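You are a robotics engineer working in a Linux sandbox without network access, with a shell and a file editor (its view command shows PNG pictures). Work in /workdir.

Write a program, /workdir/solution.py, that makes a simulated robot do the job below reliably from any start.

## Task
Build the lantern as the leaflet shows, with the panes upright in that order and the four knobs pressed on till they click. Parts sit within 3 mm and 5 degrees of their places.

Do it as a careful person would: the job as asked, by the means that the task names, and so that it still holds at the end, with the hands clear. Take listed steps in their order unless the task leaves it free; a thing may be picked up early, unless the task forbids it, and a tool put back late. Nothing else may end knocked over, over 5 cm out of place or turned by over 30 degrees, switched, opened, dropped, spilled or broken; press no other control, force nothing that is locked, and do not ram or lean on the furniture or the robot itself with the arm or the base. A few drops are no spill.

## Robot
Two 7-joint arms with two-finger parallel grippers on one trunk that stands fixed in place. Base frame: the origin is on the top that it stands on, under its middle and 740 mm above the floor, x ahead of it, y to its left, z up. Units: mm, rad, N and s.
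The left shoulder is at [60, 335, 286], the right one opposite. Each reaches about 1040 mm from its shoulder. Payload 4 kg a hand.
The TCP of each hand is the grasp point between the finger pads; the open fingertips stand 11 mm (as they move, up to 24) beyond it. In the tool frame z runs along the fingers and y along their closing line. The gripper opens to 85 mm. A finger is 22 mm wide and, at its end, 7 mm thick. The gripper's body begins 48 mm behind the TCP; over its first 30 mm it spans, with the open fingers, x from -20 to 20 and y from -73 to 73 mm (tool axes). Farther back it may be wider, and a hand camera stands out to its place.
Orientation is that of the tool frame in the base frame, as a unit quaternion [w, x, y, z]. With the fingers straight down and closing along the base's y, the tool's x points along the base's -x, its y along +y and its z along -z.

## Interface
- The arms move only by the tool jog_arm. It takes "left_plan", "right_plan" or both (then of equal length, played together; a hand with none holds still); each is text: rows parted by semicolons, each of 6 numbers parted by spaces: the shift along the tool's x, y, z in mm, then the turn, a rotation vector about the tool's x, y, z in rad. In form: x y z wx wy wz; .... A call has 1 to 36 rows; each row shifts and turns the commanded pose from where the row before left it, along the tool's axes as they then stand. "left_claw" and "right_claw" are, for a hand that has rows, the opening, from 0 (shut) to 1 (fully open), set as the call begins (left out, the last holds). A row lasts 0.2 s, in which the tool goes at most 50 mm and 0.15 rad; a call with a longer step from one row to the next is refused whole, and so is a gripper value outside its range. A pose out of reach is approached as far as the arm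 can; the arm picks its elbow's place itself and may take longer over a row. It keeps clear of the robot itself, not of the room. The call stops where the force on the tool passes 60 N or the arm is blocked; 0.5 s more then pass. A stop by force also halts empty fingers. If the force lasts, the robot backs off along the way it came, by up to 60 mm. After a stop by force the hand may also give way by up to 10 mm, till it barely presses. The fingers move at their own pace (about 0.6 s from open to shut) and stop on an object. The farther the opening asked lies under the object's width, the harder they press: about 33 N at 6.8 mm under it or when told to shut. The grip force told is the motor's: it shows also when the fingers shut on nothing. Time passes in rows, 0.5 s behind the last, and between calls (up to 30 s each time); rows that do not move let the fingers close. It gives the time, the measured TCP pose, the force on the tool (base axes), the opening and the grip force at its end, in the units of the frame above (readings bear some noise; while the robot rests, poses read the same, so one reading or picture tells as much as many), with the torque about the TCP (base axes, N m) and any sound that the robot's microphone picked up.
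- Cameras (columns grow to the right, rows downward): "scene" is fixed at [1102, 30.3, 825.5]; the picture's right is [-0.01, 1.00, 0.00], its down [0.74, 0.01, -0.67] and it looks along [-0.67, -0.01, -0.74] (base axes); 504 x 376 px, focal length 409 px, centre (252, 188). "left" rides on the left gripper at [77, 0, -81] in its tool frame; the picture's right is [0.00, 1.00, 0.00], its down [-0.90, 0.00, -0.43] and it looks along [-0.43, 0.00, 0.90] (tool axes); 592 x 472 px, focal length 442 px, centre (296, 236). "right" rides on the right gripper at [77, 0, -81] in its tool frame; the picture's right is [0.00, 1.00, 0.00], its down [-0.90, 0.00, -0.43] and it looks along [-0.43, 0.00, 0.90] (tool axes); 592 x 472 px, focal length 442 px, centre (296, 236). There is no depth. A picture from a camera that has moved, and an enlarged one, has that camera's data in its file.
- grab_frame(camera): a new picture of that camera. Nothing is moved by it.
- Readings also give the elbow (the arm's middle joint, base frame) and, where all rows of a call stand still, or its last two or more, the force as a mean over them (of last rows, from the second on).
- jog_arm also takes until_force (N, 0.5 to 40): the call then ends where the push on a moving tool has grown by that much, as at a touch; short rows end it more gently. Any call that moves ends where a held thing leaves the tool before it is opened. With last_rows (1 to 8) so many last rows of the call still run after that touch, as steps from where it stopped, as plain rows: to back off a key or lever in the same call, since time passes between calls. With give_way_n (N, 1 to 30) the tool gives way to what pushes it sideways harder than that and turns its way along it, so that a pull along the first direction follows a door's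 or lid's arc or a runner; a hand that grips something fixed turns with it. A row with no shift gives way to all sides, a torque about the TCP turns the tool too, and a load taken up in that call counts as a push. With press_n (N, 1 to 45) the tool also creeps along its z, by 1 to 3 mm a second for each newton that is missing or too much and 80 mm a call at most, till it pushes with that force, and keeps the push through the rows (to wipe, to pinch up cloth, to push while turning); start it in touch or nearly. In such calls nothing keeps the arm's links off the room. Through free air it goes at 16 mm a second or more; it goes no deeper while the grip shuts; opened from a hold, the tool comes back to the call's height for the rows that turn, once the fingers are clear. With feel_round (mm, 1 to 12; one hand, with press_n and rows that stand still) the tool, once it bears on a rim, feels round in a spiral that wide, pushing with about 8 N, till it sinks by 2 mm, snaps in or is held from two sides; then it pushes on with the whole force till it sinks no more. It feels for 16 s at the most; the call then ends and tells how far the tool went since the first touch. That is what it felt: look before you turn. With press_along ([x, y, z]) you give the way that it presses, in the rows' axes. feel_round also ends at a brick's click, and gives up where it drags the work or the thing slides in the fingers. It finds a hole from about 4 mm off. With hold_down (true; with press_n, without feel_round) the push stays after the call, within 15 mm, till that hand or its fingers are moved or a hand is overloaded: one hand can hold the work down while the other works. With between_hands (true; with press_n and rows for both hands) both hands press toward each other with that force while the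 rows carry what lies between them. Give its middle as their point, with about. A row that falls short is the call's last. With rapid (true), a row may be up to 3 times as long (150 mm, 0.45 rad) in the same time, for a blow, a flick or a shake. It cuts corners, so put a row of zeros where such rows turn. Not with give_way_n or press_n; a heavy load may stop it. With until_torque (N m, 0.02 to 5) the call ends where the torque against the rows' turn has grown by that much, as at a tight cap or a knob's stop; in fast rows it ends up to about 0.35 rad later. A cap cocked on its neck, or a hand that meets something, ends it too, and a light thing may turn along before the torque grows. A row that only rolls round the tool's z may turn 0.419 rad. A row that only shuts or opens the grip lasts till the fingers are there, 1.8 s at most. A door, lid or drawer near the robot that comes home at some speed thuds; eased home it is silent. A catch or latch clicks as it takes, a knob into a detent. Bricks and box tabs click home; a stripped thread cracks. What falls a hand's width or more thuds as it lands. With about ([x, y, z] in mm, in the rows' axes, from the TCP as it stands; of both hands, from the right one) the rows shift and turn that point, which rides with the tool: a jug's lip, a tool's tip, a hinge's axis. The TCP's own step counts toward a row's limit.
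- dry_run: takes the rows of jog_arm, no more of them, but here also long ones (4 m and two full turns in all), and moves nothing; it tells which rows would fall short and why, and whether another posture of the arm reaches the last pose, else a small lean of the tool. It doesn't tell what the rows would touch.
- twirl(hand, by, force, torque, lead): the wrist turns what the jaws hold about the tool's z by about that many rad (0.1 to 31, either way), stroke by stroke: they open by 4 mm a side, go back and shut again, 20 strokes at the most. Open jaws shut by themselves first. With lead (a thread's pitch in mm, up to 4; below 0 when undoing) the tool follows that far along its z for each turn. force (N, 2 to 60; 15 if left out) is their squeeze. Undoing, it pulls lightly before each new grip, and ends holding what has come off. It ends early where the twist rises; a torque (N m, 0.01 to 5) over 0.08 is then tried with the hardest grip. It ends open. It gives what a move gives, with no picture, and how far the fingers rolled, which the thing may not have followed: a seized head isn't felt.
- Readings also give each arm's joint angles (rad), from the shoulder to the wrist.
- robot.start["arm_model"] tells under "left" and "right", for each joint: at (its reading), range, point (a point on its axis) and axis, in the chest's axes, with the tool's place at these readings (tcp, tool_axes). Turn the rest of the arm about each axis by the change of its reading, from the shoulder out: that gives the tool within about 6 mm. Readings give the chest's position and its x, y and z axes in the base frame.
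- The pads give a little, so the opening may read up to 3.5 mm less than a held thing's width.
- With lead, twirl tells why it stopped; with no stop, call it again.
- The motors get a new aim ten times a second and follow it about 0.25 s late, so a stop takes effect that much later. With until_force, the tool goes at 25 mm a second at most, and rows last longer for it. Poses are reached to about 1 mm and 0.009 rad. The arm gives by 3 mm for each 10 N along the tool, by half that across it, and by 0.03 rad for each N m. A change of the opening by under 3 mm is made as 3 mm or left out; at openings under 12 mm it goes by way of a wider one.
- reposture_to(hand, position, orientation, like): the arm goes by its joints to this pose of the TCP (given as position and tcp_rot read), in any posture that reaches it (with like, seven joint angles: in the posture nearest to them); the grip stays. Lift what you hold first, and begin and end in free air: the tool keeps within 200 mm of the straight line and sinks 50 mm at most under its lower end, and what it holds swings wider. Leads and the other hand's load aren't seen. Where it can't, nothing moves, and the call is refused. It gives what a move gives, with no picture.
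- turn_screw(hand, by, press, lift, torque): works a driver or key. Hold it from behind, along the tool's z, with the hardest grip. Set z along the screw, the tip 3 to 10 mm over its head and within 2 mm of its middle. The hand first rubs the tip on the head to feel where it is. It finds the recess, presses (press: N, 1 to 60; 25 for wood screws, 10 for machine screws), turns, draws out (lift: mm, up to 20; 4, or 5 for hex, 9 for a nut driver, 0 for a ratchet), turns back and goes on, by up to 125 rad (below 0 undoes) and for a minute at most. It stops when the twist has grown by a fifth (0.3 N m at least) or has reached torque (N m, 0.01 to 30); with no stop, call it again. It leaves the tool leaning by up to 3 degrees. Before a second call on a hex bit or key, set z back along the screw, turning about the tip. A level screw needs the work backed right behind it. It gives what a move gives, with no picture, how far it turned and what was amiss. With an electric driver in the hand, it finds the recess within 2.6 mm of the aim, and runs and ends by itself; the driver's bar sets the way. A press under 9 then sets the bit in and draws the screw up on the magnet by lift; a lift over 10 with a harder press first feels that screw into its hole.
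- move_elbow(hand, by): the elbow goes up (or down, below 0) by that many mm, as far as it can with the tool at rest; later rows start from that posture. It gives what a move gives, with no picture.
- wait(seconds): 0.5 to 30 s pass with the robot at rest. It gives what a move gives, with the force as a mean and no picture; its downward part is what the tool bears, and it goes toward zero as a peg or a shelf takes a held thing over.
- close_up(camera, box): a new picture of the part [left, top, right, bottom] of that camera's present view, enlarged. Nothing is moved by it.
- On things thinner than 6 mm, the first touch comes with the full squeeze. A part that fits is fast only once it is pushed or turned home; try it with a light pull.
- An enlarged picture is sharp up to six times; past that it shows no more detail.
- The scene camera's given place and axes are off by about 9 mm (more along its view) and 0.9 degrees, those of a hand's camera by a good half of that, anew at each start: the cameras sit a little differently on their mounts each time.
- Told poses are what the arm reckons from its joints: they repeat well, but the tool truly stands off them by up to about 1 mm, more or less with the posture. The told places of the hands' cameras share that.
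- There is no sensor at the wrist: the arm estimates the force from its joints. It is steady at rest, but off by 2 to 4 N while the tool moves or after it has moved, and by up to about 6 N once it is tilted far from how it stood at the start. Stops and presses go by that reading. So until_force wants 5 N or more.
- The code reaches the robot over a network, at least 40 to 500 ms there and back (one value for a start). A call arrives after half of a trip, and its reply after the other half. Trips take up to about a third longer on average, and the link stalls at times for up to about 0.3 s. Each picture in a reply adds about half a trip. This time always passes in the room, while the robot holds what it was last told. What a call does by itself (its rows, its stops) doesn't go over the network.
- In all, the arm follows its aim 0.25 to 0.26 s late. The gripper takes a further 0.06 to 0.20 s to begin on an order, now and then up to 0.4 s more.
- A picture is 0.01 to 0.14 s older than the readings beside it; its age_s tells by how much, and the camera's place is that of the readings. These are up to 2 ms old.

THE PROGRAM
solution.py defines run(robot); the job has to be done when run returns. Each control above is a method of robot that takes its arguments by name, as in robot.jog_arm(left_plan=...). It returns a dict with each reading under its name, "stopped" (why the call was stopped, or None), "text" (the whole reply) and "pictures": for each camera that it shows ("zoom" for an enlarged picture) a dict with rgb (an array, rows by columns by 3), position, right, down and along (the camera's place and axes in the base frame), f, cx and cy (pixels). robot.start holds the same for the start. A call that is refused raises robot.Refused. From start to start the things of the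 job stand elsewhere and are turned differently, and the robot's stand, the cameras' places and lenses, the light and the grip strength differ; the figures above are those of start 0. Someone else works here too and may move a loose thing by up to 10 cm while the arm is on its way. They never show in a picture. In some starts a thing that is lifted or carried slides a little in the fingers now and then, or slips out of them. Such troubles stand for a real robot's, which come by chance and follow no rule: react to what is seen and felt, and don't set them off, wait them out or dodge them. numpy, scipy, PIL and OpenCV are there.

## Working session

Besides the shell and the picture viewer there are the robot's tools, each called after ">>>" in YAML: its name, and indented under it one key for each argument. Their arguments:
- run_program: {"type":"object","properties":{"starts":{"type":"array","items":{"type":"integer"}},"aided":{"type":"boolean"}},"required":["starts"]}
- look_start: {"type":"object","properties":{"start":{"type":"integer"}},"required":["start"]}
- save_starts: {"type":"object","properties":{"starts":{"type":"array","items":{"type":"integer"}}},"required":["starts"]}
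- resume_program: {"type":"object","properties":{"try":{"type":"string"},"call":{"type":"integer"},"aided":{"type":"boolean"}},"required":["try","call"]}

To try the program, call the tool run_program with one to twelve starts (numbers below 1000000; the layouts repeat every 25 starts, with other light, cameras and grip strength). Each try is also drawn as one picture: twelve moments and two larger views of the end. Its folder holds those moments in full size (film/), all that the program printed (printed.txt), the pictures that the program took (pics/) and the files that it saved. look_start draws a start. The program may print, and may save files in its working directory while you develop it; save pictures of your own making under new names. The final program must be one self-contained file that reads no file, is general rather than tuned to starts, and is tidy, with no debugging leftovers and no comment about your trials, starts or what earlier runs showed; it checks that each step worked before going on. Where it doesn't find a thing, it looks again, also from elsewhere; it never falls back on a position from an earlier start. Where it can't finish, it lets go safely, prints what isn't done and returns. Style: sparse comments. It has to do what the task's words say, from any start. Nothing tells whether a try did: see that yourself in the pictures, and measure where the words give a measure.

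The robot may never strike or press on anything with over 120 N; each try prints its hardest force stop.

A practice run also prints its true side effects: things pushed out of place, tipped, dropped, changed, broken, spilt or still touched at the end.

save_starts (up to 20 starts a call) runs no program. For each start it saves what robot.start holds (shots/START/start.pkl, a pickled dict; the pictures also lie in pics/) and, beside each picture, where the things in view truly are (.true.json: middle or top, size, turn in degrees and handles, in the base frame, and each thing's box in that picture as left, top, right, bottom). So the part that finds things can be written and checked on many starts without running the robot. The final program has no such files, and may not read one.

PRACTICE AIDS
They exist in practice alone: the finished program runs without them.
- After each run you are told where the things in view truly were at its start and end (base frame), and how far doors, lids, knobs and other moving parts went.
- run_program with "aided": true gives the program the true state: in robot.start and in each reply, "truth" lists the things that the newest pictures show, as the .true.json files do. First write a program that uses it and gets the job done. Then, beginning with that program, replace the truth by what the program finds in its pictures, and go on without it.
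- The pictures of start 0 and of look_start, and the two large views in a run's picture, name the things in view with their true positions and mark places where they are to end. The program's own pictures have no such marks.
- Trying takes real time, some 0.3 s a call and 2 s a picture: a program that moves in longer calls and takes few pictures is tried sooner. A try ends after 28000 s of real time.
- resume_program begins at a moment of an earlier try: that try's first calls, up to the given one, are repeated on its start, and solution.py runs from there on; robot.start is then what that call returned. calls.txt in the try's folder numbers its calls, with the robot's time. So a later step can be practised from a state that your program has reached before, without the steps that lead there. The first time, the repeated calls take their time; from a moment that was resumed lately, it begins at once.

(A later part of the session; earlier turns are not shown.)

View /workdir/v/a.png

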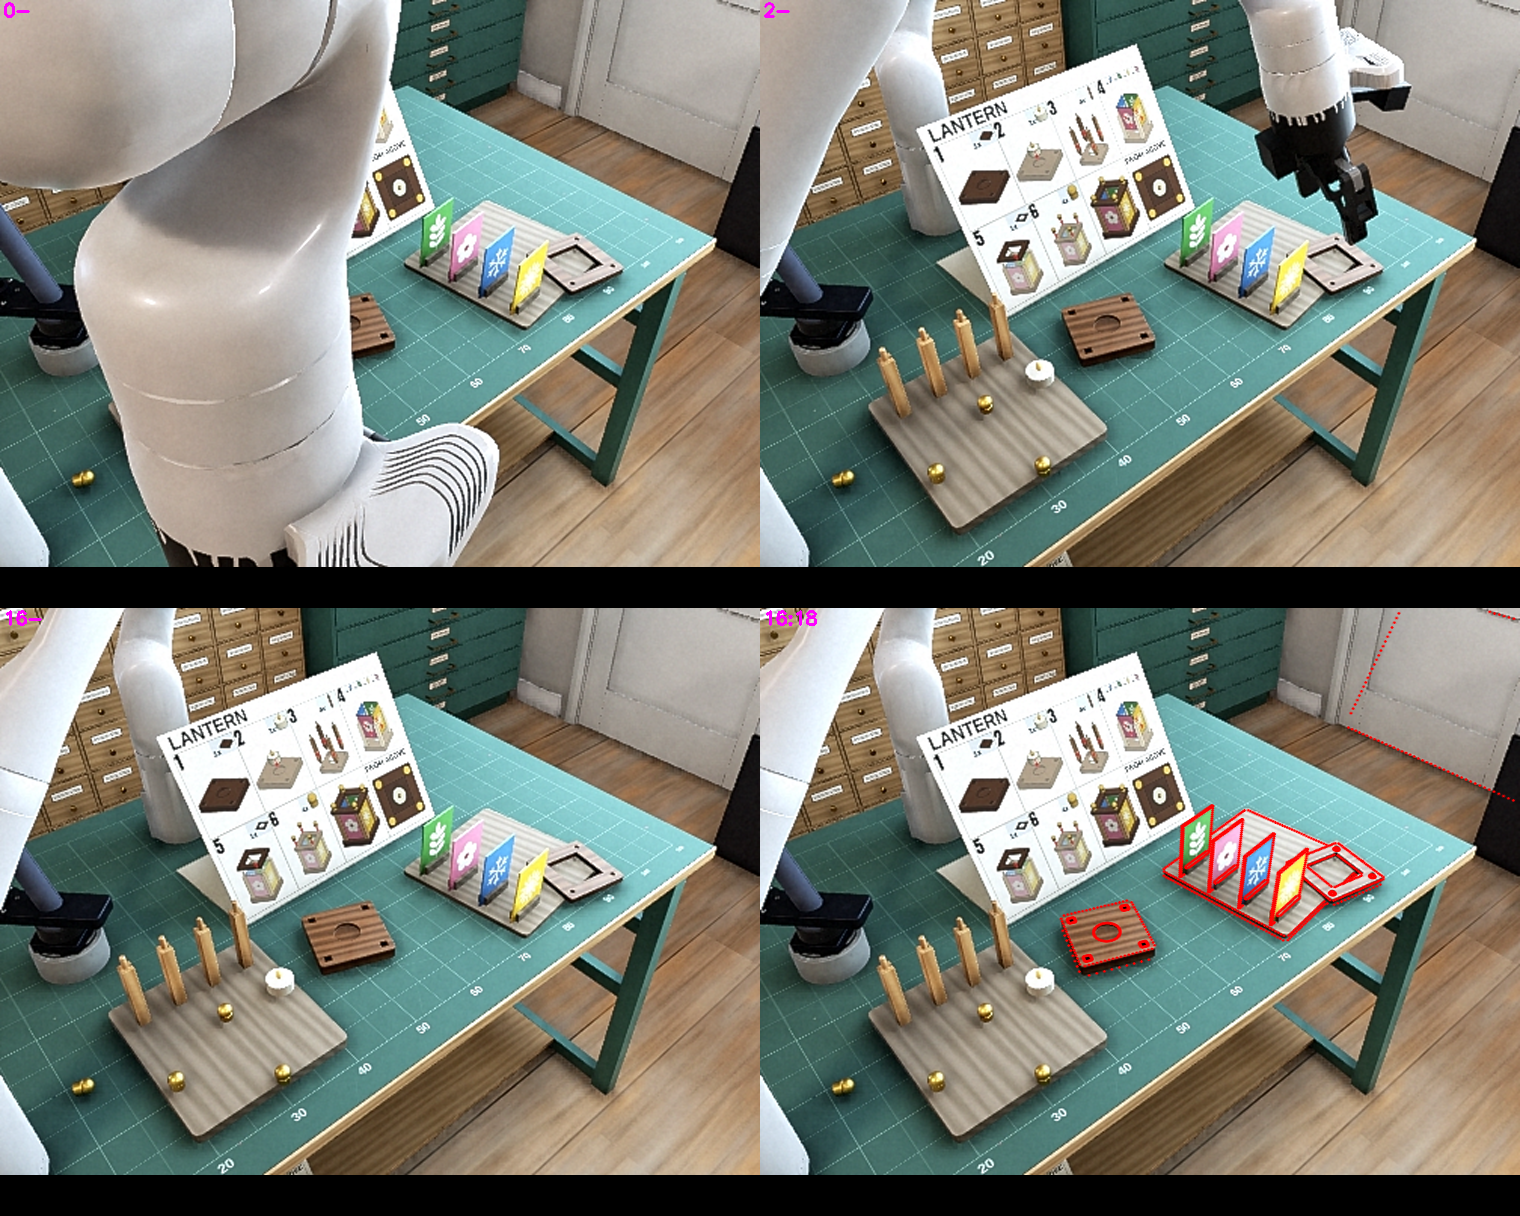

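```bash
cd /workdir; cat src/d_arm.py
```

```text
# ---------------------------------------------------------------- the arms

HAND_DOWN = np.diag([1.0, -1.0, -1.0])
LENS = Pose((77, 0, -81.25), turn((-0.349, -0.349, 1.5426)))
FULL_OPEN, STANDOFF = 85.0, 50.0
UPPER_ARM, FOREARM, WRIST, NEAREST, FARTHEST = 421.0, 314.0, 310.0, 250.0, 725.0
PALM = [rod(46, -330, -72), box((40, -16, -122), (102, 16, -72)), box((30, -48, -170), (72, 48, -140))]


def fingertip(width):
    """How far the fingertips stand beyond the TCP at this opening."""
    return min(24.0, np.sqrt(57 ** 2 - (width / 2 - 5) ** 2) - 32)


def linkage(width):
    """The joints of one finger as (y, z): inner and outer pivot, elbow, outer and inner end."""
    link = np.array([width / 2 - 5, np.sqrt(57 ** 2 - (width / 2 - 5) ** 2)])
    inner, outer = np.array([12.7, -77]), np.array([30.6, -83.5])
    return inner, outer, outer + 31.8 * heading(bearing(link) - 56 * DEG)[:2], outer + link + (0, 0.1), inner + link


@lru_cache
def finger_points(width):
    tip = fingertip(width)
    pads = [(x, y, tip - z) for x in np.linspace(-11, 11, 7) for y in (0, 3.5, 7) for z in (0, 4, 9, 16, 24, 34)]
    backs = [(x, 14, tip - z) for x in (-7, 0, 7) for z in (10, 17, 25, 34)]
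    side = np.array(pads + backs) + (0, width / 2, 0)
    return np.vstack([side, side * (1, -1, 1)])


@lru_cache
def hand_balls(width):
    """The hand behind its fingertips, as rows of a centre and a radius."""
    inner, outer, elbow, knuckle, root = linkage(width)
    heel = np.array([width / 2 + 8, fingertip(width) - 40])
    links = ((inner, root, 12), (outer, elbow, 6), (elbow, knuckle, 6), (knuckle, heel, 6))
    side = [(s * x, *p, 8) for a, b, x in links for p in np.linspace(a, b, 6) for s in (-1, 1)]
    side += [(0, 16, -80, 22), (0, 6, -110, 40), (-46, 8, -108, 22), (-46, 8, -128, 22), (54, 32, -155, 22), (54, 11, -155, 22)]
    middle = [(82, 0, -93, 26), (55, 0, -110, 16)] + [(0, 0, z, 54) for z in range(-150, -320, -32)]
    return np.vstack([side, np.array(side) * (1, -1, 1, 1), middle])


def finger_solids(width):
    tip, half = fingertip(width), width / 2
    parts = (((-12, half - 0.7, tip - 39), (12, half + 8, tip + 1)), ((-9, half, tip - 45), (9, half + 17, tip)),
             ((-21, half - 1, -80), (21, half + 38, tip - 35)))
    return [box(np.multiply(a, (1, s, 1)), np.multiply(b, (1, s, 1))) for a, b in parts for s in (-1, 1)]


def dots(points, radius=0.0):
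    return np.c_[points, np.full(len(points), radius)]


def gaps(points, solids, within=80.0):
    """How far each point is from the table and the solids; exact up to within."""
    out = points[:, 2].copy()
    low, high = points.min(0, initial=1e4), points.max(0, initial=-1e4)
    squares = np.einsum('ij,ij->i', points, points)
    for solid in solids:
        centre, reach = solid.pose.p, norm(solid.half) + within
        if norm(centre - centre.clip(low, high)) < reach:
            near = np.flatnonzero(squares - points @ (2 * centre) < reach ** 2 - centre @ centre)
            out[near] = np.minimum(out[near], solid.distance(points[near]))
    return out


def clearance(balls, poses, solids):
    """The least gap between the solids and the balls (rows of a centre and a radius) in each pose."""
    points = poses @ balls[:, :3]
    return (gaps(points.reshape(-1, 3), solids, balls[:, 3].max() + 30).reshape(points.shape[:-1]) - balls[:, 3]).min(-1)


def lean_cost(height):
    """What it costs to point the tool so that its z has this vertical part."""
    lean = np.arccos(np.clip(-height, -1, 1)) / DEG
    return np.where(lean < 66, (lean / 35) ** 2 + (np.maximum(lean - 46, 0) / 8) ** 2, np.inf)


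class Chain:
    """One arm's kinematics."""

    def __init__(self, model, chest):
        self.zero, self.limits = np.array(model['at']), np.array(model['range']).T
        self.points = chest @ model['point']
        self.axes = unit(np.array(model['axis']) @ chest.R.T)
        self.tool = chest @ Pose(model['tcp'], np.array(model['tool_axes']).T)
        self.sense = np.sign(self.axes[0, 2])
        self.foot = flat(self.points[0])
        self.shoulder = self.foot + Z * self.points[1, 2]

    def forward(self, q):
        R, p = np.eye(3), np.zeros(3)
        points, axes = np.empty((7, 3)), np.empty((7, 3))
        for k, angle in enumerate(q - self.zero):
            points[k], axes[k] = R @ self.points[k] + p, R @ self.axes[k]
            R = turn(axes[k] * angle) @ R
            p = points[k] - R @ self.points[k]
        return Pose(p, R) @ self.tool, points, axes

    def solve(self, q, goal):
        """The nearest joint angles that reach the goal, or None."""
        low, high = self.limits[0] + 0.03, self.limits[1] - 0.03
        for _ in range(25):
            tool, points, axes = self.forward(q)
            miss = np.r_[(goal.p - tool.p) / 300, rotvec(goal.R @ tool.R.T)]
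            if norm(miss) < 0.002:
                return q
            slopes = np.r_[np.cross(axes, tool.p - points).T / 300, axes.T]
            for _ in range(2):
                step = slopes.T @ np.linalg.solve(slopes @ slopes.T + 1e-4 * np.eye(6), miss)
                slopes = slopes * ~(((q <= low) & (step < 0)) | ((q >= high) & (step > 0)))
            q = np.clip(q + step * min(1, 0.3 / max(abs(step).max(), 1e-9)), low, high)
        return None

    def polar(self, pose):
        """The wrist's distance and bearing from the arm's foot; the tool's height, lean (two parts) and spin."""
        out = pose.p - WRIST * pose.z - self.foot
        R = turn(-Z * bearing(out)) @ pose.R
        lean = swing(-Z, R[:, 2])
        return np.r_[norm(out[:2]), bearing(out), pose.p[2], rotvec(lean)[:2], bearing(lean.T @ R[:, 0])]

    def from_polar(self, c):
        R = turn(Z * c[1]) @ turn((c[3], c[4], 0)) @ turn(Z * c[5]) @ HAND_DOWN
        return Pose(self.foot + c[0] * heading(c[1]) + WRIST * flat(R[:, 2]) + Z * c[2], R)

    def raised(self, c, height, inward=0.0, aside=0.0):
        """The polar pose at another height, drawn in at least as far as the arm's reach demands."""
        rise = height + WRIST * np.cos(norm(c[3:5])) - self.shoulder[2]
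        reach = np.sqrt(max((FARTHEST - 15) ** 2 - rise ** 2, NEAREST ** 2))
        return np.r_[min(c[0] - inward, reach), c[1] + aside / c[0], height, c[3:]]

    def sketch(self, tools):
        """With the elbow up: the wrist's distance from the shoulder, its bend and rough joint angles."""
        wrist = tools.p - WRIST * tools.z - self.shoulder
        stretch, out = norm(wrist, axis=-1), unit(flat(wrist))
        d = np.clip(stretch, NEAREST, FARTHEST)
        elbow = np.arccos((d * d - UPPER_ARM ** 2 - FOREARM ** 2) / (2 * UPPER_ARM * FOREARM))
        shoulder = np.arccos(wrist[..., 2] / stretch) - np.arcsin(FOREARM * np.sin(elbow) / d)
        ahead, up = (tools.z * out).sum(-1), tools.z[..., 2]
        bend = np.arccos(np.clip(ahead * np.sin(shoulder + elbow) + up * np.cos(shoulder + elbow), -1, 1))
        spin = wrap(bearing(tools.x * (1 - tools.z[..., 2:]) + tools.z * tools.x[..., 2:]) - bearing(out))
        pitch = wrap(np.arctan2(ahead, up) - shoulder - elbow)
        return stretch, bend, np.stack([self.sense * bearing(out), shoulder, 0 * d, elbow, 0 * d, pitch, self.sense * spin], -1)

    def effort(self, tools):
        """What it costs the arm to take each pose; infinite where it can't."""
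        stretch, bend, q = self.sketch(tools)
        strains = (stretch - 685) / 15, (290 - stretch) / 20, (bend - 1.6) * 8, -q[..., 5] * 2, (abs(q[..., 0]) - 1.6) * 4
        cost = lean_cost(tools.z[..., 2]) + (q[..., 6] / 2.4) ** 2 + (tools.y[..., 2] / 0.4) ** 2 + np.maximum(strains, 0).sum(0)
        before_pole = q[..., 0] * self.sense * np.sign(self.foot[1]) > -1.55
        return np.where((stretch > NEAREST) & (stretch < FARTHEST) & (bend < 1.95) & before_pole, cost, np.inf)

    def reaches(self, tool, solids):
        q = self.posture(tool) if self.effort(tool) < np.inf else None
        return q is not None and self.leeway(q, solids) > 0

    def posture(self, tool):
        """Joint angles with the elbow up that reach the pose with some room to spare, or None."""
        stretch, _, rough = self.sketch(tool)
        q = self.solve(rough.clip(*self.limits), tool) if NEAREST < stretch < FARTHEST else None
        return q if q is not None and abs(q - rough).max() < 1.3 else None

    def balls(self, q, sway=0.0):
        """The links as balls, which are larger by sway at the elbow."""
        joints = np.c_[self.forward(q)[1][[2, 3, 5]], 52 + sway * np.array([0.5, 1, 0])]
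        return np.vstack([np.linspace(joints[0], joints[1], 5), np.linspace(joints[1], joints[2], 7)])

    def leeway(self, q, solids):
        return clearance(self.balls(q, 70), Pose(), solids) - 12


class Arm:
    def __init__(self, robot, name):
        start = robot.start
        self.robot, self.name, self.camera = robot, name, Camera(robot, name)
        self.chain = Chain(start['arm_model'][name], Pose(start['chest position'], np.array(start['chest axes']).T))
        self.offsets = [(self.camera.sight.told @ LENS.inv()).p - start[name + '_position']]
        self.load = self.grip = None  # the thing held, and its pose in the tool's frame
        self.dropped = None
        self.calibrated = False
        self.clicks = 0  # catches heard to take, less those heard to let go
        self.drifts = [np.zeros(3)]  # how far the tool lately stood off its aim
        self.read(start)
        self.aim = self.tool

    def read(self, reply):
        """Takes over a reply's readings, with the tool's place in the same terms as its camera's."""
        w, x, y, z = reply[self.name + '_tcp_rot']
        self.reply = reply
        self.told = np.array(reply[self.name + '_position'])
        self.place(Pose(self.told + np.median(self.offsets[-9:], axis=0), Rotation.from_quat([x, y, z, w]).as_matrix()))
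        self.width, self.squeezing = reply[self.name + '_width'], reply[self.name + '_finger_force'] > 0.8
        self.joints = np.array(reply[self.name + '_joint angles'])
        heard = ' '.join(text for text in reply.get('text', '').splitlines() if text.startswith('heard'))
        self.clicks += heard.count('snap') + heard.count('click') - heard.count('pop')

    def place(self, tool):
        self.tool = tool
        if self.load:
            self.load.pose = tool @ self.grip

    def plan_text(self, poses):
        steps = [a.inv() @ b for a, b in zip([self.aim] + poses, poses)]
        return '; '.join(' '.join(f'{v:.6f}' for v in np.r_[s.p, Rotation.from_matrix(s.R).as_rotvec()]) for s in steps)

    def jog(self, poses, width=None, **options):
        """Sends the tool through the poses, one a row. Gives why it was stopped, or None."""
        start, stopped = self.aim, None
        if width is not None:
            options[self.name + '_claw'] = float(np.clip(width / FULL_OPEN, 0, 1))
        while poses and not stopped:
            rows, poses = poses[:36], poses[36:]
            self.read(self.robot.jog_arm(**{self.name + '_plan': self.plan_text(rows)}, **options))
            stopped = self.reply['stopped']
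            self.aim = min([self.aim] + rows, key=lambda row: apart(row, self.tool)) if stopped else rows[-1]
        if 'the measured one' in str(stopped):
            self.aim = self.tool
        self.track(start, stopped or 'press_n' in options)
        if self.load and (self.width < 1.2 or 'left the tool' in str(stopped)):
            raise self.loss()
        return stopped

    def loss(self):
        self.dropped, self.load = self.load, None
        return Trouble(f'the {self.dropped.shape.name} slipped out of the fingers')

    def track(self, start, forced):
        """Keeps the reckoned aim in step with the robot's own."""
        moved_far = norm(start.p - self.aim.p) > 45 or twist_between(start, self.aim) > 0.02
        if forced or moved_far or norm(self.tool.p - self.aim.p) > 3:
            share = 1 if twist_between(self.aim, self.tool) > 0.025 else 0 if forced else 0.25
            self.aim = Pose(self.tool.p, self.aim.toward(self.tool, share).R)
            self.drifts = []
        self.drifts.append(self.tool.p - self.aim.p)

    def aiming(self, goal):
        """The aim that brings the tool to a goal close by."""
        return Pose(goal.p - np.mean(self.drifts[-4:], axis=0), goal.R @ self.tool.R.T @ self.aim.R)

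    def hold(self, thing, grip):
        self.load, self.grip = thing, grip
        self.place(self.tool)

    def release(self, width):
        self.load = None
        self.set_width(width)

    def way(self, goal, step, start=None):
        start = start or self.aim
        count = int(max(norm(goal.p - start.p) / step, norm(rotvec(goal.R @ start.R.T)) / min(0.14, step / 100))) + 1
        return [start.toward(goal, (k + 1) / count) for k in range(count)]

    def glide(self, goal, step=15.0, rest=1, **options):
        return self.jog(self.way(goal, step) + [goal] * rest, **options)

    def retreat(self, *ways):
        """Moves a little along the first of the ways that is in reach. Tells whether nothing hindered that."""
        goal = next((goal for goal in (self.aim.shifted(30 * way) for way in ways) if self.allows([goal])), None)
        return goal is not None and not self.glide(goal, 5, until_force=20)

    def set_width(self, width):
        self.jog([self.aim] * 4, width)

    def close_on(self, width, gently):
        """Shuts the fingers on a thing this wide; gently, they go only just under its width."""
        for target in (width - 1.4, width - 2.2, width - 3.2, width - 4.2) if gently else (0,):
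            if gently:
                self.set_width(width + 5)
            self.set_width(target)
            if self.squeezing:
                break

    def allows(self, poses):
        poses = [poses[k] for k in np.unique(np.linspace(len(poses) - 1, 0, min(len(poses), 36)).astype(int))]
        try:
            return 'fall short' not in self.robot.dry_run(**{self.name + '_plan': self.plan_text(poses)})['text']
        except self.robot.Refused:
            return False

    def bulk(self, width=None):
        width = self.width if width is None else width
        parts = [hand_balls(width), dots(finger_points(width)[::5], 3)]
        if self.load:
            parts.append(dots(self.grip @ np.vstack([self.load.shape.corners, self.load.shape.inside[:60]]), 1))
        return np.vstack(parts)

    def routes(self, goal):
        """Ways to the goal that swing round the arm's foot: the direct one, arches of growing height, then detours."""
        a, b = self.chain.polar(self.aim), self.chain.polar(goal)
        wound = self.chain.sense * self.joints[6]
        a[5] = wound + wrap(a[5] - wound)
        ends = [np.r_[b[:5], spin] for spin in b[5] + np.array([0, -2, 2]) * np.pi if abs(spin) < 3.9]
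        ends.sort(key=lambda end: abs(end[5] - a[5]) + 2 * abs(end[5]))
        top = max(a[2], b[2])
        arches = [[(share, top + lift), (1 - share, top + lift)] for lift in (0, 30, 60, 100, 150, 210) for share in (0, 0.2)]
        detours = rng.uniform([(0, a[2], -50, -80), (0.2, top, -50, 0), (1, b[2], -50, -80)],
                              [(0, a[2] + 250, 50, 80), (0.8, 520, 250, 0), (1, b[2] + 250, 50, 80)], (30, 3, 4))
        for end, bends in itertools.chain(itertools.product(ends, [[]] + arches), itertools.product(ends, detours)):
            stops = [a] + [self.chain.raised(a + share * (end - a), *where) for share, *where in bends] + [end]
            path = []
            for c, d in zip(stops, stops[1:]):
                change = d - c
                length = norm(change[:3] * (1, max(c[0], d[0]), 1))
                angle = np.hypot(change[1] + change[5], norm(change[3:5]))
                for s in np.linspace(c, d, int(max(length / 32, angle / 0.13)) + 2)[1:]:
                    path += self.way(self.chain.from_polar(s), 45, path[-1] if path else None)
            yield path

    def follows(self, path, solids):
        q = self.joints
        least = min(0, self.chain.leeway(q, solids) - 10)
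        for pose in path:
            q = self.chain.solve(q, pose)
            if q is None or self.chain.leeway(q, solids) < least:
                return False
        return True

    def travel(self, goal, solids, width=None, margin=25.0):
        """Goes to the goal by a way that keeps clear of the solids."""
        bulk = self.bulk() if width is None else np.vstack([self.bulk(), self.bulk(width)])
        ends = clearance(bulk, stack([self.aim, goal]), solids)
        refusals = 0
        for path in self.routes(goal):
            dense = [a.toward(b, s) for a, b in zip([self.aim] + path, path) for s in (0.5, 1)]
            away = np.array([[norm(pose.p - end.p) for end in (self.aim, goal)] for pose in dense])
            needed = np.minimum(margin, (ends - 1.5 + 0.12 * np.maximum(away - 30, 0)).min(1))
            if refusals < 4 and (clearance(bulk, stack(dense), solids) > needed).all() and self.follows(path, solids):
                if self.allows(path):
                    eased = [dense[0]] + path[:-1] + [dense[-2], goal, goal]
                    stopped = self.jog(eased, width)
                    if stopped or apart(self.tool, goal) > 12:
                        raise Trouble(f'the {self.name} arm did not arrive ({stopped})')
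                    return True
                refusals += 1
        return False

    def reposture(self, goal):
        x, y, z, w = Rotation.from_matrix(goal.R).as_quat()
        self.read(self.robot.reposture_to(hand=self.name, position=goal.p.tolist(), orientation=[w, x, y, z],
                                          like=self.chain.posture(goal).tolist()))
        self.aim = self.tool

    def solids(self, tool=None):
        """The arm as it stands, or as it would stand with its tool there."""
        joints = self.chain.posture(tool) if tool else self.joints
        links = [ball(radius, centre) for *centre, radius in self.chain.balls(joints)]
        return [s.at(tool or self.tool) for s in finger_solids(self.width) + PALM] + links

    def sight(self, tool):
        """The view that the camera would have with the tool there; it holds no fresh picture."""
        self.camera.sight.told = tool @ LENS
        return self.camera.sight

    def look(self, points=None, border=12.0):
        self.sight(self.tool)
        view = self.camera.shoot(points, border)
        self.place(view.told @ LENS.inv())
        self.offsets.append(self.tool.p - self.told)
        view.blockers = [s.at(self.tool).grown(0 if self.calibrated else 6) for s in finger_solids(self.width)]
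        return view
```

```bash
cd /workdir && cat src/g_build.py
```

```text
# ---------------------------------------------------------------- building

PATIENCE = 3600.0  # s
SLENDER = [POST] + PANES
SLACK = 2.0  # how far over its rest a part may be let go
SLIDE = 38.0  # a pane that is held by its edges slides the rest of the way down its grooves
# The leans (degrees) at which a round part may be set down for a new grasp, each with the cost of the work then left.
LEANS = {TEALIGHT: {0: 5, 15: 6, 30: 8, 45: 11, 135: 24}, KNOB: {0: 5, 15: 9, 85: 24, 150: 34}}


def sink(shape):
    """How far the part goes down into or onto what holds it."""
    return {TEALIGHT: RECESS, POST: TENON, FRAME: PIN - BODY, KNOB: PIN - BODY - FRAME_THICK}.get(shape, BODY)


def likeliest_hole(misses, sight):
    """Where a hole lies from where it was seen along the line of sight, given where a part has met its rim."""
    if not misses:
        return np.zeros(3)
    guesses = rng.normal(0, 0.55, (800, 3)) + np.outer(rng.normal(0, 1.4, 800), sight)
    weights = np.exp(-(guesses[:, 2] - np.clip(np.median(misses, axis=0)[2], -2, 2)) ** 2 / 2)
    for miss in misses:
        weights *= 1 - 0.85 * np.exp(-(norm(flat(guesses - miss), axis=1) / 0.7) ** 4)
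    return flat(guesses[((norm(flat(guesses[:, None] - guesses), axis=2) < 0.6) @ weights).argmax()])


class Builder(Bench):
    def __init__(self, robot):
        super().__init__(robot)
        self.mishaps = (Trouble, robot.Refused)
        self.grasp = None
        self.taken, self.failures = [], []  # poses of the tool with the present part
        self.spots, self.staging, self.spurned = [], [], []
        self.last_seen, self.searches = [], 0

    def mounted(self, shape, seat):
        """The part of the lantern that sits in this seat, or None."""
        return next((t for t in self.built if t.shape is shape and norm(t.pose.p - (self.built[0].pose @ seat).p) < 15), None)

    def seats(self, shape):
        """The poses in which a part of this shape would be where it belongs."""
        base = self.built[0].pose
        pins = [post and post.pose @ (Z * BODY) for post in (self.mounted(POST, seat) for seat in POST_SEATS)]
        if shape is TEALIGHT:
            seats = [base @ TEALIGHT_SEAT]
        elif shape is POST:
            seats = [base @ seat for seat in POST_SEATS if not self.mounted(POST, seat)]
        elif shape is FRAME:
            seats = [Pose(np.mean(pins, axis=0), base.R)]
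        elif shape is KNOB:
            seats = [Pose(pin + Z * FRAME_THICK, base.R) for pin, seat in zip(pins, KNOB_SEATS) if not self.mounted(KNOB, seat)]
        else:
            first = [k for k, seat in enumerate(PANE_SEATS) if self.mounted(PANES[0], seat)]
            sides = [(k + PANES.index(shape)) % 4 for k in first or range(4)]
            seats = [standing((pins[k] + pins[k - 3]) / 2 - Z * BODY, bearing(pins[k - 3] - pins[k])) for k in sides]
        return [seat @ same for seat in seats for same in symmetries(shape)]

    def seat_of(self, part):
        """The seat that the part is in, or None; a knob need not be pressed home yet."""
        for seat in self.seats(part.shape):
            miss = part.centre - seat @ part.shape.centre
            twist = part.lean if part.shape in (TEALIGHT, KNOB) else twist_between(seat, part.pose)
            high, askew = (5.5, 10) if part.shape is KNOB else (2, 4.5)
            if norm(flat(miss)) < 2.2 and -2.5 < miss[2] < high and twist < askew * DEG:
                return seat
        return None

    def free_spots(self, part):
        """Places on the mat with room round them, the roomiest first."""
        grid = np.array([(x, y, 0.0) for x in range(200, 900, 20) for y in range(-500, 600, 20)])
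        patch = np.vstack([ring(radius, 0)[::4, :3] for radius in (10, 30, 55)])
        grid = grid[coverage(grid[:, None] + patch, 'mat', [self.picture]) > 0.9]
        space = np.min([s.distance(grid + Z * height) for s in self.others(part) + self.trunk() for height in (10, 150)]
                       + [inset(grid, table_outline([self.picture])) - 15], axis=0)
        away = norm(grid - self.built[0].centre, axis=1)
        spots = []
        for k in np.argsort(0.15 * away - np.minimum(space, 90)):
            if space[k] > 45 and all(norm(grid[k] - spot) > 70 for spot in spots):
                spots.append(grid[k])
        for_left_arm = [spot for spot in spots[3:] if spot[1] > 250 and part.shape in PANES]
        return spots[:3] + for_left_arm[:1]

    def stands(self, part):
        """The poses in which a post or a pane would stand in a free place of its board."""
        places, turns = (HOLES, QUARTERS) if part.shape is POST else (SLOTS * (part.shape in PANES), spins(2))
        poses = [self.boards[part.shape is POST].pose @ place @ spin for place in places for spin in turns]
        return [pose for pose in poses if self.vacant(pose.p + Z * 20 + np.outer(range(-4, 5), pose.y), part).all()]

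    def stopovers(self, part, exact=True):
        """The poses in which the part may be laid on a free spot for a new grasp, each with the cost of the work then left."""
        shape, others = part.shape, self.others(part)
        leans = LEANS.get(shape, {0: 5})
        present = np.interp(part.lean / DEG, list(leans), list(leans.values()))
        if shape in SLENDER:
            sides = [tilted(90) @ q for q in (QUARTERS if shape is POST else QUARTERS[1::2])]
            rests = [(40, max(sides, key=lambda side: side.R[2] @ part.pose.R[2]))]
        elif exact:
            rests = [(cost, tilted(angle)) for lean, cost in leans.items() for angle in {lean, -lean}]
        else:
            rests = [(present, Pose())]
        options = []
        for (cost, rest), (rank, spot), yaw in itertools.product(rests, enumerate(self.spots), spins(12)):
            R = yaw.R @ rest.R
            pose = Pose(spot - flat(R @ shape.centre) + Z * (SLACK + 2 * (shape in PANES) - (shape.hull @ R[2]).min()), R)
            if gaps(pose @ shape.corners + Z * 10, others).min() > 8:
                no_gain = 8 * len(self.taken) * (cost > present - 3)
                options.append((cost + no_gain + rank + 3 * pose.z @ unit(spot - self.arms[0].chain.foot), pose))
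        return options

    def goals(self, part, grasp):
        """The part's seats and stands, with their costs."""
        lift = SLACK if part.shape is KNOB else SLIDE * by_edges(grasp)
        return ([(0, seat.shifted(Z * lift)) for seat in self.seats(part.shape) if grasp.exact]
                + [(8 if part.shape is POST else 12, pose) for pose in self.stands(part) if apart(pose, part.pose) > 20])

    def places(self, part, grasp):
        return priced(self.goals(part, grasp) + self.stopovers(part, grasp.exact) + self.staging * grasp.exact)

    def choose(self, shape):
        """A loose part of this shape, freshly seen; one that has gone astray comes first."""
        def awkwardness(thing):
            away = norm(flat(thing.centre) - self.arms[0].chain.foot)
            in_the_way = norm(flat(thing.centre - self.built[0].centre)) < 100
            return thing.lean * (-1 if shape is POST else 1) - away / 500 + self.spurned.count(thing) - 2 * in_the_way

        spares = [t for t in self.things if t.shape is shape and t not in self.built]
        part = None if self.last_seen else min(spares, key=awkwardness, default=None)
        if self.spurned.count(part) % 4 == 3:  # perhaps it only looks like one
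            self.spurned.append(part)
            part = None
        if part:
            self.turn_to(part.centre)
            if not self.inspect(part):
                self.forget(part)
        if part not in self.things:
            part = self.search(shape)
        views = [view.without(part.solids) for view in self.views]
        for other in spares:
            if other is not part and other in self.things and norm(other.centre - part.centre) < 40 and filled(other, views) < 0.25:
                self.things.remove(other)
        if norm(flat(part.centre - self.built[0].centre)) < 100:
            fit(self.built, self.views, level(1, 0.5, 0.5), 3, self.others(*self.built))
        return part

    def search(self, shape):
        self.searches += 1
        if self.searches > 3:
            raise Trouble(f'no {shape.name} was found')
        part = self.find(shape, near=self.last_seen)
        self.last_seen, self.searches = [], 0
        return part

    def forget(self, part):
        self.things.remove(part)
        self.last_seen = [part.centre] + [tool.p for tool in self.taken[-1:] if norm(flat(tool.p - part.centre)) > 120]

    def planner(self, part):
        fixed = self.others(part) + self.trunk()
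        solids = {arm: fixed + idle.solids(self.home(idle)) for arm, idle in zip(self.arms, self.arms[::-1])}
        return Planner(part, solids, self.failures)

    def plan(self, part):
        """How to take the part. One that has tumbled may first be laid where it can best be stood up."""
        arms = [(0 if arm is self.arm else 2 if arm.calibrated else 5, arm) for arm in self.arms]
        planner, self.spots, self.staging = self.planner(part), self.free_spots(part), []
        stopovers = self.stopovers(part)
        upright = [(cost, pose) for cost, pose in stopovers if pose.z[2] > 0.9]
        lying = [pose for _, pose in stopovers if abs(pose.z[2]) < 0.1]
        if lying and part.lean > 20 * DEG:
            onward = planner.plan(arms, lambda grasp: priced(self.goals(part, grasp) + upright), stack(lying))
            self.staging = [(onward.cost + 6, onward.pose @ same) for same in symmetries(part.shape) if onward]
        return planner.plan(arms, lambda grasp: self.places(part, grasp))

    def drag(self, part):
        """Draws the part into the open, with the shut fingertips on its top."""
        table = table_outline([self.picture])
        for arm, tool, way in self.planner(part).drags(self.arms, lambda points: inset(points, table).min() > 0):
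            self.failures.append(tool)
            self.use(arm)
            self.go(tool.shifted(Z * 30), 0)
            arm.glide(arm.aiming(tool.shifted(-Z * 8)), 2, 0, until_force=6)
            arm.glide(arm.aim.shifted(way), 3, 0, press_n=6, press_along=(-Z @ arm.tool.R).tolist())
            arm.glide(arm.aim.shifted(Z * 30), 8)
            return

    def take(self, part):
        name, seen, plan = part.shape.name, part.pose, self.plan(part)
        if plan is None:
            self.spurned.append(part)
            self.drag(part)
            raise Trouble(f'the {name} lies where no hand can take it')
        _, arm, grasp, pose, opening = plan
        goal = pose @ grasp.hand
        self.failures.append(goal)
        self.use(arm)
        self.go(goal.shifted(-STANDOFF * goal.z), opening)
        if fit([part], [arm.look(part.corners)], level(1.2, 0.5), 3.5, self.others(part)) < 0.4:
            self.failures.pop()
            self.spurned.append(part)
            raise Trouble(f'the {name} is no longer where it was seen')
        goal = part.pose @ seen.inv() @ goal
        arm.glide(arm.aiming(goal.shifted(-(STANDOFF - 12) * goal.z)), 6)
        if not arm.allows([arm.aiming(goal)]) or (arm.glide(arm.aiming(goal), 4, until_force=8) and apart(arm.tool, goal) > 3):
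            raise Trouble(f'the fingers did not get round the {name}')
        if by_edges(grasp):
            growth = (fingertip(grasp.width) - fingertip(opening)) * goal.z  # the fingers lengthen as they shut
            arm.glide(arm.aiming(goal.shifted(growth - Z * 4)), 0.8, until_force=6)
            arm.glide(arm.aim.shifted(-0.7 * growth), 2)
        arm.close_on(grasp.width, gently=part.shape is TEALIGHT)
        if not arm.squeezing or not (-3.5 < arm.width - grasp.width < 2 if grasp.exact else arm.width > 15):
            arm.set_width(opening)
            raise Trouble(f'the fingers did not close well on the {name}')
        slide = (goal.p - arm.tool.p) @ goal.R * (1, 0, 1)
        arm.hold(part, grasp.hand.inv().shifted(slide))
        self.grasp = grasp._replace(hand=arm.grip.inv()) if by_edges(grasp) else grasp
        self.taken.append(goal)
        if not arm.retreat(Z, -goal.z):
            arm.release(opening)
            raise Trouble(f'the {name} is stuck')
        self.failures.pop()

    def watch(self, part, ground):
        """Views of the part and of what it goes into, from the hand and from the front."""
        arm, others = self.arm, self.others(*ground)
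        points = np.vstack([part.centre, *(t.corners for t in ground or [part])])
        near = arm.look(points)
        if not ground:
            return [near]
        fit(ground, [near], level(2, 1, 0.1), 6, others)
        if fit(ground, [near], level(0.5, 0.3, 0.3), 1.5, others) < 0.4:
            self.back_off()
            if ground is self.built:
                self.relocate()
            raise Trouble(f'the {ground[0].shape.name} was not where it had been seen')
        far = self.overview(np.vstack([points, part.corners]), 6)
        return [near, far] if align(far, ground, 0, 0.1, others) else [near]

    def gauge(self, views):
        """Measures how the held part sits in the fingers."""
        arm = self.arm
        part, axes, pivot = arm.load, arm.tool.R.T, arm.tool @ (Z * 12)
        firm = freedom(axes * [[0.7], [0.4], [0.7]], axes * 0.6 * DEG)
        results = []
        for doubt in (0, 1, 2.5):
            trial = copies([part])
            if doubt:
                fit(trial, views, firm * np.c_[[4 * doubt, 1, 5 * doubt, 1, 6 * doubt, 1]], 8 * doubt, self.others(part), pivot)
            fit(trial, views, firm, 2.5, self.others(part), pivot)
            results.append((fit(trial, views, firm / 2, 1.2, self.others(part), pivot) - 0.015 * doubt, trial[0].pose))
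        share, pose = max(results, key=lambda result: result[0])
        if share < 0.35:
            raise Trouble(f'the {part.shape.name} is not seen in the fingers') if arm.squeezing else arm.loss()
        off, sight = arm.tool @ self.grasp.hand.inv().p - pose.p, unit(pose.p - views[0].pose.p)
        if part.shape is KNOB and norm(np.cross(off, sight)) < 1.5:  # too small for its distance to be seen well
            pose = pose.shifted(sight * np.clip(0.65 * off @ sight, -2, 2))
        arm.hold(part, arm.tool.inv() @ pose)
        hand = arm.grip.inv()
        if apart(hand, self.grasp.hand) > 9:
            self.grasp = self.grasp._replace(hand=hand)
        return share

    def put(self, part):
        """Brings the held part to its seat if the grasp allows, else to a stopover. Tells whether it sits in its seat."""
        arm, shape, grasp = self.arm, part.shape, self.grasp
        _, target, opening = self.planner(part).cheapest(arm, grasp, *self.places(part, grasp))
        if target is None:
            self.set_down()
            raise Trouble(f'there is no place for the {shape.name}')
        mounting, racking = (any(norm(flat(target.p - pose.p)) < 1 for pose in poses)
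                             for poses in (self.seats(shape), self.stands(part)))
        ground = self.built if mounting else [self.boards[shape is POST]] if racking else []
        top = max([t.corners[:, 2].max() for t in ground], default=0)
        goal = target @ grasp.hand
        self.failures.append(goal)
        self.go(goal.shifted(Z * (top + 28 - (target @ shape.hull)[:, 2].min())))
        if not arm.allows([goal, goal.shifted(-STANDOFF * goal.z)]):
            raise Trouble(f'the {arm.name} arm does not reach the place for the {shape.name}')
        self.insert(part, target, ground)
        arm.release(opening)
        arm.glide(arm.aim.shifted(-STANDOFF * arm.aim.z), 10, 2)
        if not mounting:
            return False
        part.pose = part.pose.shifted(-Z * SLIDE * by_edges(grasp))
        views = self.watch(part, ground)
        fit([part], views, loose(0.8, 0.7), 3, self.others(part))
        return fit([part], views, loose(0.4, 0.5), 1.5, self.others(part)) > 0.4 and self.sits(part, views)

    def sits(self, part, views):
        """Whether the part is in a seat, a post also with its grooves seen to face inward."""
        def marks(views):
            return [grooved(Thing(POST, part.pose @ quarter), views, self.others(part)) for quarter in QUARTERS]

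        if part.shape is POST and self.seat_of(part):
            if np.diff(sorted(marks(views)))[-1] < 0.1:
                views = views + self.views_of(part, 3)
            part.pose = part.pose @ QUARTERS[np.argmax(marks(views) + np.array([0.05, 0, 0, 0]))]
        return self.seat_of(part) is not None

    def insert(self, part, target, ground):
        """Guides the held part by sight and touch into its place in the ground, or with no ground onto the mat."""
        grasp, misses = self.grasp, []
        if ground is self.built:
            depth = sink(part.shape) - SLIDE * by_edges(grasp)
        else:
            depth = ground[0].corners[:, 2].max() - (target @ part.shape.hull)[:, 2].min() if ground else 0
        for _ in range(14):
            anchor = ground[0].pose if ground else Pose()
            views = self.watch(part, ground)
            if grasp.exact:
                self.gauge(views)
            if self.grasp is not grasp:
                raise Trouble(f'the {part.shape.name} has shifted in the fingers')
            if ground:
                target = ground[0].pose @ anchor.inv() @ target
            if ground is self.built:
                if part.shape in PANES + [FRAME]:
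                    self.follow_posts(views)
                target = min(self.seats(part.shape), key=lambda seat: apart(seat, target)).shifted(Z * SLIDE * by_edges(grasp))
            hole = target.shifted(likeliest_hole(misses, unit(part.pose.p - views[0].pose.p)))
            if self.line_up(part, hole, depth, 3 if misses else 1.5) or not ground:
                rim = self.lower(part, hole, depth)
                if rim is None:
                    return
                misses.append(rim - target.p - Z * depth)
        raise Trouble(f'the {part.shape.name} does not go in')

    def follow_posts(self, views):
        """Until the frame is on, the posts have a little play."""
        for post in (t for t in self.built if t.shape is POST):
            trial = copies([post])
            twists = freedom([X * 0.3, Y * 0.3], np.diag([0.2, 0.2, 1]) * DEG)
            if fit(trial, views, twists, 1.5, self.others(post), post.pose.p) > 0.5:
                post.pose = trial[0].pose

    def line_up(self, part, target, depth, tolerance):
        """Brings the part just over its place. Tells whether it was nearly there already."""
        arm = self.arm
        over = target.shifted(Z * (depth + 5))
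        twist = swing(part.pose.z, target.z) if part.shape in (TEALIGHT, KNOB) else target.R @ part.pose.R.T
        askew = norm(rotvec(twist)) > (0.5 if part.shape in PANES else 1.0) * DEG
        if not askew and norm(flat(over.p - part.pose.p)) < tolerance and abs(over.p - part.pose.p)[2] < 3:
            return True
        goal = arm.aiming(Pose(over.p, twist @ part.pose.R if askew else part.pose.R) @ arm.grip.inv())
        above = goal.shifted(Z * max(arm.aim.p[2] - goal.p[2], 3))
        if arm.jog(arm.way(above, 4) + arm.way(goal, 4, above) + [goal] * 2, until_force=8):
            arm.glide(arm.aim.shifted(Z * 10), 4, 2)
        return False

    def lower(self, part, target, depth):
        """Lowers the part till it bears. If that is short of its place, lifts it again and gives where it bore."""
        arm = self.arm
        goal = arm.aiming(arm.tool.shifted(target.p - part.pose.p))
        heights = np.r_[depth + 7, np.arange(depth + 7, depth - 5, -1.3), np.arange(depth - 5, 7, -9), np.arange(min(7, depth - 5), -4, -1)]
        arm.jog([goal.shifted(Z * height) for height in heights if height > -3.5], until_force=13 if depth and part.shape is POST else 7)
        rim = part.pose.p
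        short = rim[2] - target.p[2]
        if short < (6.5 if not depth else 5 if part.shape is KNOB else min(depth - 1.8, 4)):
            return None
        arm.glide(arm.aim.shifted(Z * (depth + 6 - min(short, depth))), 4, 2)
        return rim

    def press(self, knob):
        """Presses a knob down its pin with the shut fingertips, till it clicks."""
        self.turn_to(knob.centre)
        arm = self.arm

        def touching(R, gap):
            return Pose(knob.pose @ (Z * KNOB_HEIGHT) - R @ Z * fingertip(0) + Z * gap, R)

        reach, angle = arm.chain.polar(knob.pose)[:2]
        turns = [arm.chain.from_polar([reach, angle, 0, 0, -lean * DEG, 0]).R for lean in (0, 10, 20, 30)]
        R = next((R for R in turns if self.can_stand(touching(R, 30))), turns[-1])
        self.go(touching(R, 30), 0)
        self.watch(knob, self.built)
        if not arm.glide(arm.aiming(touching(R, -12)), 2.5, until_force=7):
            raise Trouble('a knob was not felt on its pin')
        for force in (25, 35, 45):
            arm.jog([arm.aim] * 6, press_n=force, press_along=(-Z @ arm.tool.R).tolist())
            if self.all_clicked():
                break
        arm.glide(arm.aim.shifted(Z * 50), 10, 2)
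        knob.pose = standing(flat(knob.pose.p) + Z * (self.built[0].pose @ KNOB_SEATS[0]).p[2])
        trial = copies([knob])
        share = fit(trial, self.watch(knob, self.built), loose(1, 1), 3, self.others(knob))
        if not self.all_clicked() and (share < 0.5 or trial[0].centre[2] > knob.centre[2] + 1):
            raise Trouble('a knob does not click')

    def all_clicked(self):
        return sum(arm.clicks for arm in self.arms) >= sum(t.shape is KNOB for t in self.built)

    def set_down(self):
        """Lays what the hand holds on a free spot of the mat, however it is held."""
        arm = self.arm
        tools = (Pose(spot + Z * 170, self.vantage(spot, 0, spin, lean).R)
                 for lean in (0, -25) for spin in (0, 90, -90) for spot in self.spots)
        if not any(self.can_stand(tool) and self.travel(tool) for tool in tools):
            raise Trouble(f'there is no room to lay the {arm.load.shape.name} down')
        arm.glide(arm.aim.shifted(Z * (20 - arm.aim.p[2])), 5, 0, until_force=7)
        arm.release(arm.width + 15)

    def back_off(self):
        arm = self.arm
        if arm.dropped:
            self.forget(arm.dropped)
            arm.dropped = None
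        for _ in range(5):
            ways = (Z, -arm.tool.z) if arm.load else (-arm.tool.z, Z)
            if clearance(arm.bulk(), arm.tool, self.others(arm.load)) > 15 or not arm.retreat(*ways):
                break

    def persist(self, step, tries):
        for _ in range(tries):
            try:
                self.back_off()
                return step()
            except self.mishaps as mishap:
                why = str(mishap)
        raise Trouble(why)

    def mount(self, shape):
        def attempt():
            if self.arm.reply['t'] > PATIENCE:
                raise Trouble('the time is up')
            part = self.arm.load
            if part is None:
                self.straighten(1.4)
                part = self.choose(shape)
                if self.sits(part, self.views):
                    return part
                self.take(part)
            if not self.put(part):
                raise Trouble(f'the {shape.name} does not sit in its place')
            return part

        self.taken, self.failures = [], []
        part = self.persist(attempt, 16)
        if shape in (TEALIGHT, POST):
            part.pose = self.seat_of(part)
        self.built.append(part)

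    def build(self):
        for shape in STEPS[len(self.built) - 1:]:
            self.mount(shape)
            for knob in [t for t in self.built[::-1] if t.shape is KNOB]:
                if not self.all_clicked():
                    self.persist(lambda: self.press(knob), 3)

    def leave(self):
        if self.arm.load:
            self.set_down()
            self.back_off()
        self.go(self.home(self.arm))


def run(robot):
    builder = Builder(robot)
    try:
        builder.unfold()
        builder.persist(builder.survey, 4)
        builder.build()
        print('The lantern is built.')
    except builder.mishaps as mishap:
        left = [shape.name for shape in STEPS[max(len(builder.built) - 1, 0):]]
        print(f'Not done: {mishap}. Still to be mounted: {", ".join(left) or "nothing"}.')
    try:
        builder.persist(builder.leave, 3)
    except Trouble as trouble:
        print(f'The arm was not parked: {trouble}.')
```

```bash
cd /workdir && cat core.py tl.py && grep -n "LEAFLET" src/b_shapes.py src/f_plan.py && ls shots | tr '\n' ' ' && cat build.py
```

```text
import glob,pickle,sys
for _f in sorted(glob.glob('/workdir/src/*.py')): exec(compile(open(_f).read(),_f,'exec'))
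np.set_printoptions(suppress=True,linewidth=200,precision=2)
from mont import mont
class Cam0(Camera):
    def __init__(s,name): s.name=name; s.mount=Pose()
def load_view(f,cams):
    d=pickle.load(open(f,'rb')); cam=cams.setdefault(d['cam'],Cam0(d['cam']))
    d['pic']['rgb']=cv2.imdecode(d['png'],1)
    v=View(d['pic'],cam); v.blockers=[Solid(k,Pose(p,R),h) for k,p,R,h in d['blockers']]; v.info=d; v.mount=Pose(*d['mount']); return v
def load_run(n,start=None,which=None):
    run=glob.glob('/workdir/runs/%03d_*%s'%(n,'' if start is None else 'start%d'%start))[0]; cams={}
    V=[load_view(f,cams) for f in (sorted(glob.glob(run+'/view*.pkl')) if which is None else [run+'/view%03d.pkl'%i for i in which])]
    for v in V: v.camera.mount=v.mount
    return V
def draw(v,things,others=(),k=1,im=None,col=(0,0,255)):
    if im is None: im=cv2.resize(v.rgb[:,:,::-1],None,fx=k,fy=k,interpolation=cv2.INTER_CUBIC)
    if things:
        for u in v.project(visible(things,v,others)[:,:3]): cv2.circle(im,tuple(np.round(((u+.5)*k-.5)*16).astype(int)),12,col,-1,cv2.LINE_AA,4)
    return im
def desc(t): return '%s c%s yaw%.1f lean%.1f'%(t.shape.name,t.centre.round(1),bearing(t.pose.x)/DEG,t.lean/DEG)
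def truths(V):
    out=[]
    for v in V:
        for t in v.info['truth'] or []:
            if not any(o['name']==t['name'] and o['centre']==t['centre'] for o in out): out.append(t)
    return out
def cal12(s):
    V=load_run(12,s); T=truths(V); t=[t for t in T if 'base' in t['name']][0]
    b=Thing(BASE,standing(flat(t['centre']),t['yaw']*DEG))
    for _ in range(2): calibrate(V[1].camera,[b],V[7:12])
    return V,T,b
SHAPES={s.name:s for s in [BASE,POST,FRAME,TEALIGHT,KNOB,POST_BOARD,PANE_BOARD,POST_RACK,PANE_RACK,LEAFLET]+PANES}
def world(v):
    out=[]
    for n,p,R,built,held in v.info['extra']['things']:
        t=Thing(SHAPES[n],Pose(p,R)); t.built=built; t.held=held; out.append(t)
    return out
class FakeRobot:
    class Refused(Exception): pass
    def __init__(s,start): s.start=pickle.load(open('/workdir/shots/%d/start.pkl'%start,'rb'))
def builder(n,s,i,shot=None):
    v=load_run(n,s,[i])[0]; b=Builder(FakeRobot(s%25 if shot is None else shot)); b.things=world(v); b.built=[t for t in b.things if t.built]; b.built.sort(key=lambda t:t.shape is not BASE)
    b.boards=[t for t in b.things if t.shape in (PANE_BOARD,POST_BOARD)]; b.unknown=0; b.picture=load_run(n,s,[0])[0]
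    for a in b.arms: a.aim=a.tool=b.home(a); a.joints=a.chain.posture(a.tool)
    return b
from core import *
from tr import truth
import os,time
out=[]
for s in sorted(map(int,os.listdir('shots'))):
    T=[t for t in truth(s) if 'leaflet' in t['name']]
    if not T: continue
    t=T[0]; b=Builder(FakeRobot(s)); v=b.scene.sight
    L=Thing(LEAFLET,standing(flat(t['centre']),t['yaw']*DEG)@Pose((0,-93,0))@LEAFLET_REST)
    v.blockers=[x for a in b.arms for x in a.solids()]
    tb=[t for t in truth(s) if 'base' in t['name']][0]; base=Thing(BASE,standing(flat(tb['centre']),tb['yaw']*DEG)); b.things=[base]
    align(v,[base],0,1.2)
    G=[g for g in b.sightings(LEAFLET,[v],8,[LEAFLET_REST]) if flat(base.centre-g.centre)@g.pose.z>0]
    R=[likeliest([g],[v],[]) for g in G]
    g,sh=max(R,key=lambda r:likeness(LEAFLET,r[0].pose.p[None],r[0].pose.R[None],[v],120)[0]+filled(r[0],[v]),default=(None,0))
    out.append('%d:%s'%(s,'%.0f/%.0f/%.2f/%.2f'%(norm(g.centre-L.centre),twist_between(g.pose,L.pose)/DEG,sh,likeness(LEAFLET,g.pose.p[None],g.pose.R[None],[v],120)[0]) if g else None))
print(*out)
src/b_shapes.py:113:LEAFLET = Shape('leaflet', 'paper', [box((-210, 0, -3), (210, 297, 0))],
src/b_shapes.py:115:LEAFLET_REST = Pose((0, 0, 2), turn(X * 62 * DEG))
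src/b_shapes.py:116:LEAFLET.solids += [part.at(LEAFLET_REST.inv())  # its stand
src/b_shapes.py:118:LEAFLET.cues['paper', 0.6] = rng.uniform((-210, 0, 0), (210, 297, 0), (150, 3))
src/b_shapes.py:119:LEAFLET.cues['paper', -0.7] = rng.uniform((15, 30, 0), (190, 100, 0), (150, 3))  # its two dark figures
0 1 10 11 12 13 14 15 16 17 18 19 2 20 21 22 23 24 25 26 27 28 3 31 33 34 35 36 37 39 4 41 42 43 44 45 5 51 52 53 56 58 59 6 60 61 62 64 66 67 68 69 7 70 8 9 93 import sys,glob,base64,zlib
src=''.join(open(f).read() for f in sorted(glob.glob('src/*.py')))
args=sys.argv[1:]
if args[:1]==['dev']:
    state=args[1:]; args=['dev_log.py','dev_run.py']
    src+='\n\nimport base64, zlib\nRESUME = '+('zlib.decompress(base64.b64decode(%r))'%base64.b64encode(zlib.compress(open(state[0],'rb').read())) if state else 'None')+'\n'
for f in args: src+='\n\n'+open(f).read()
open('solution.py','w').write(src)
compile(src,'solution.py','exec')
```

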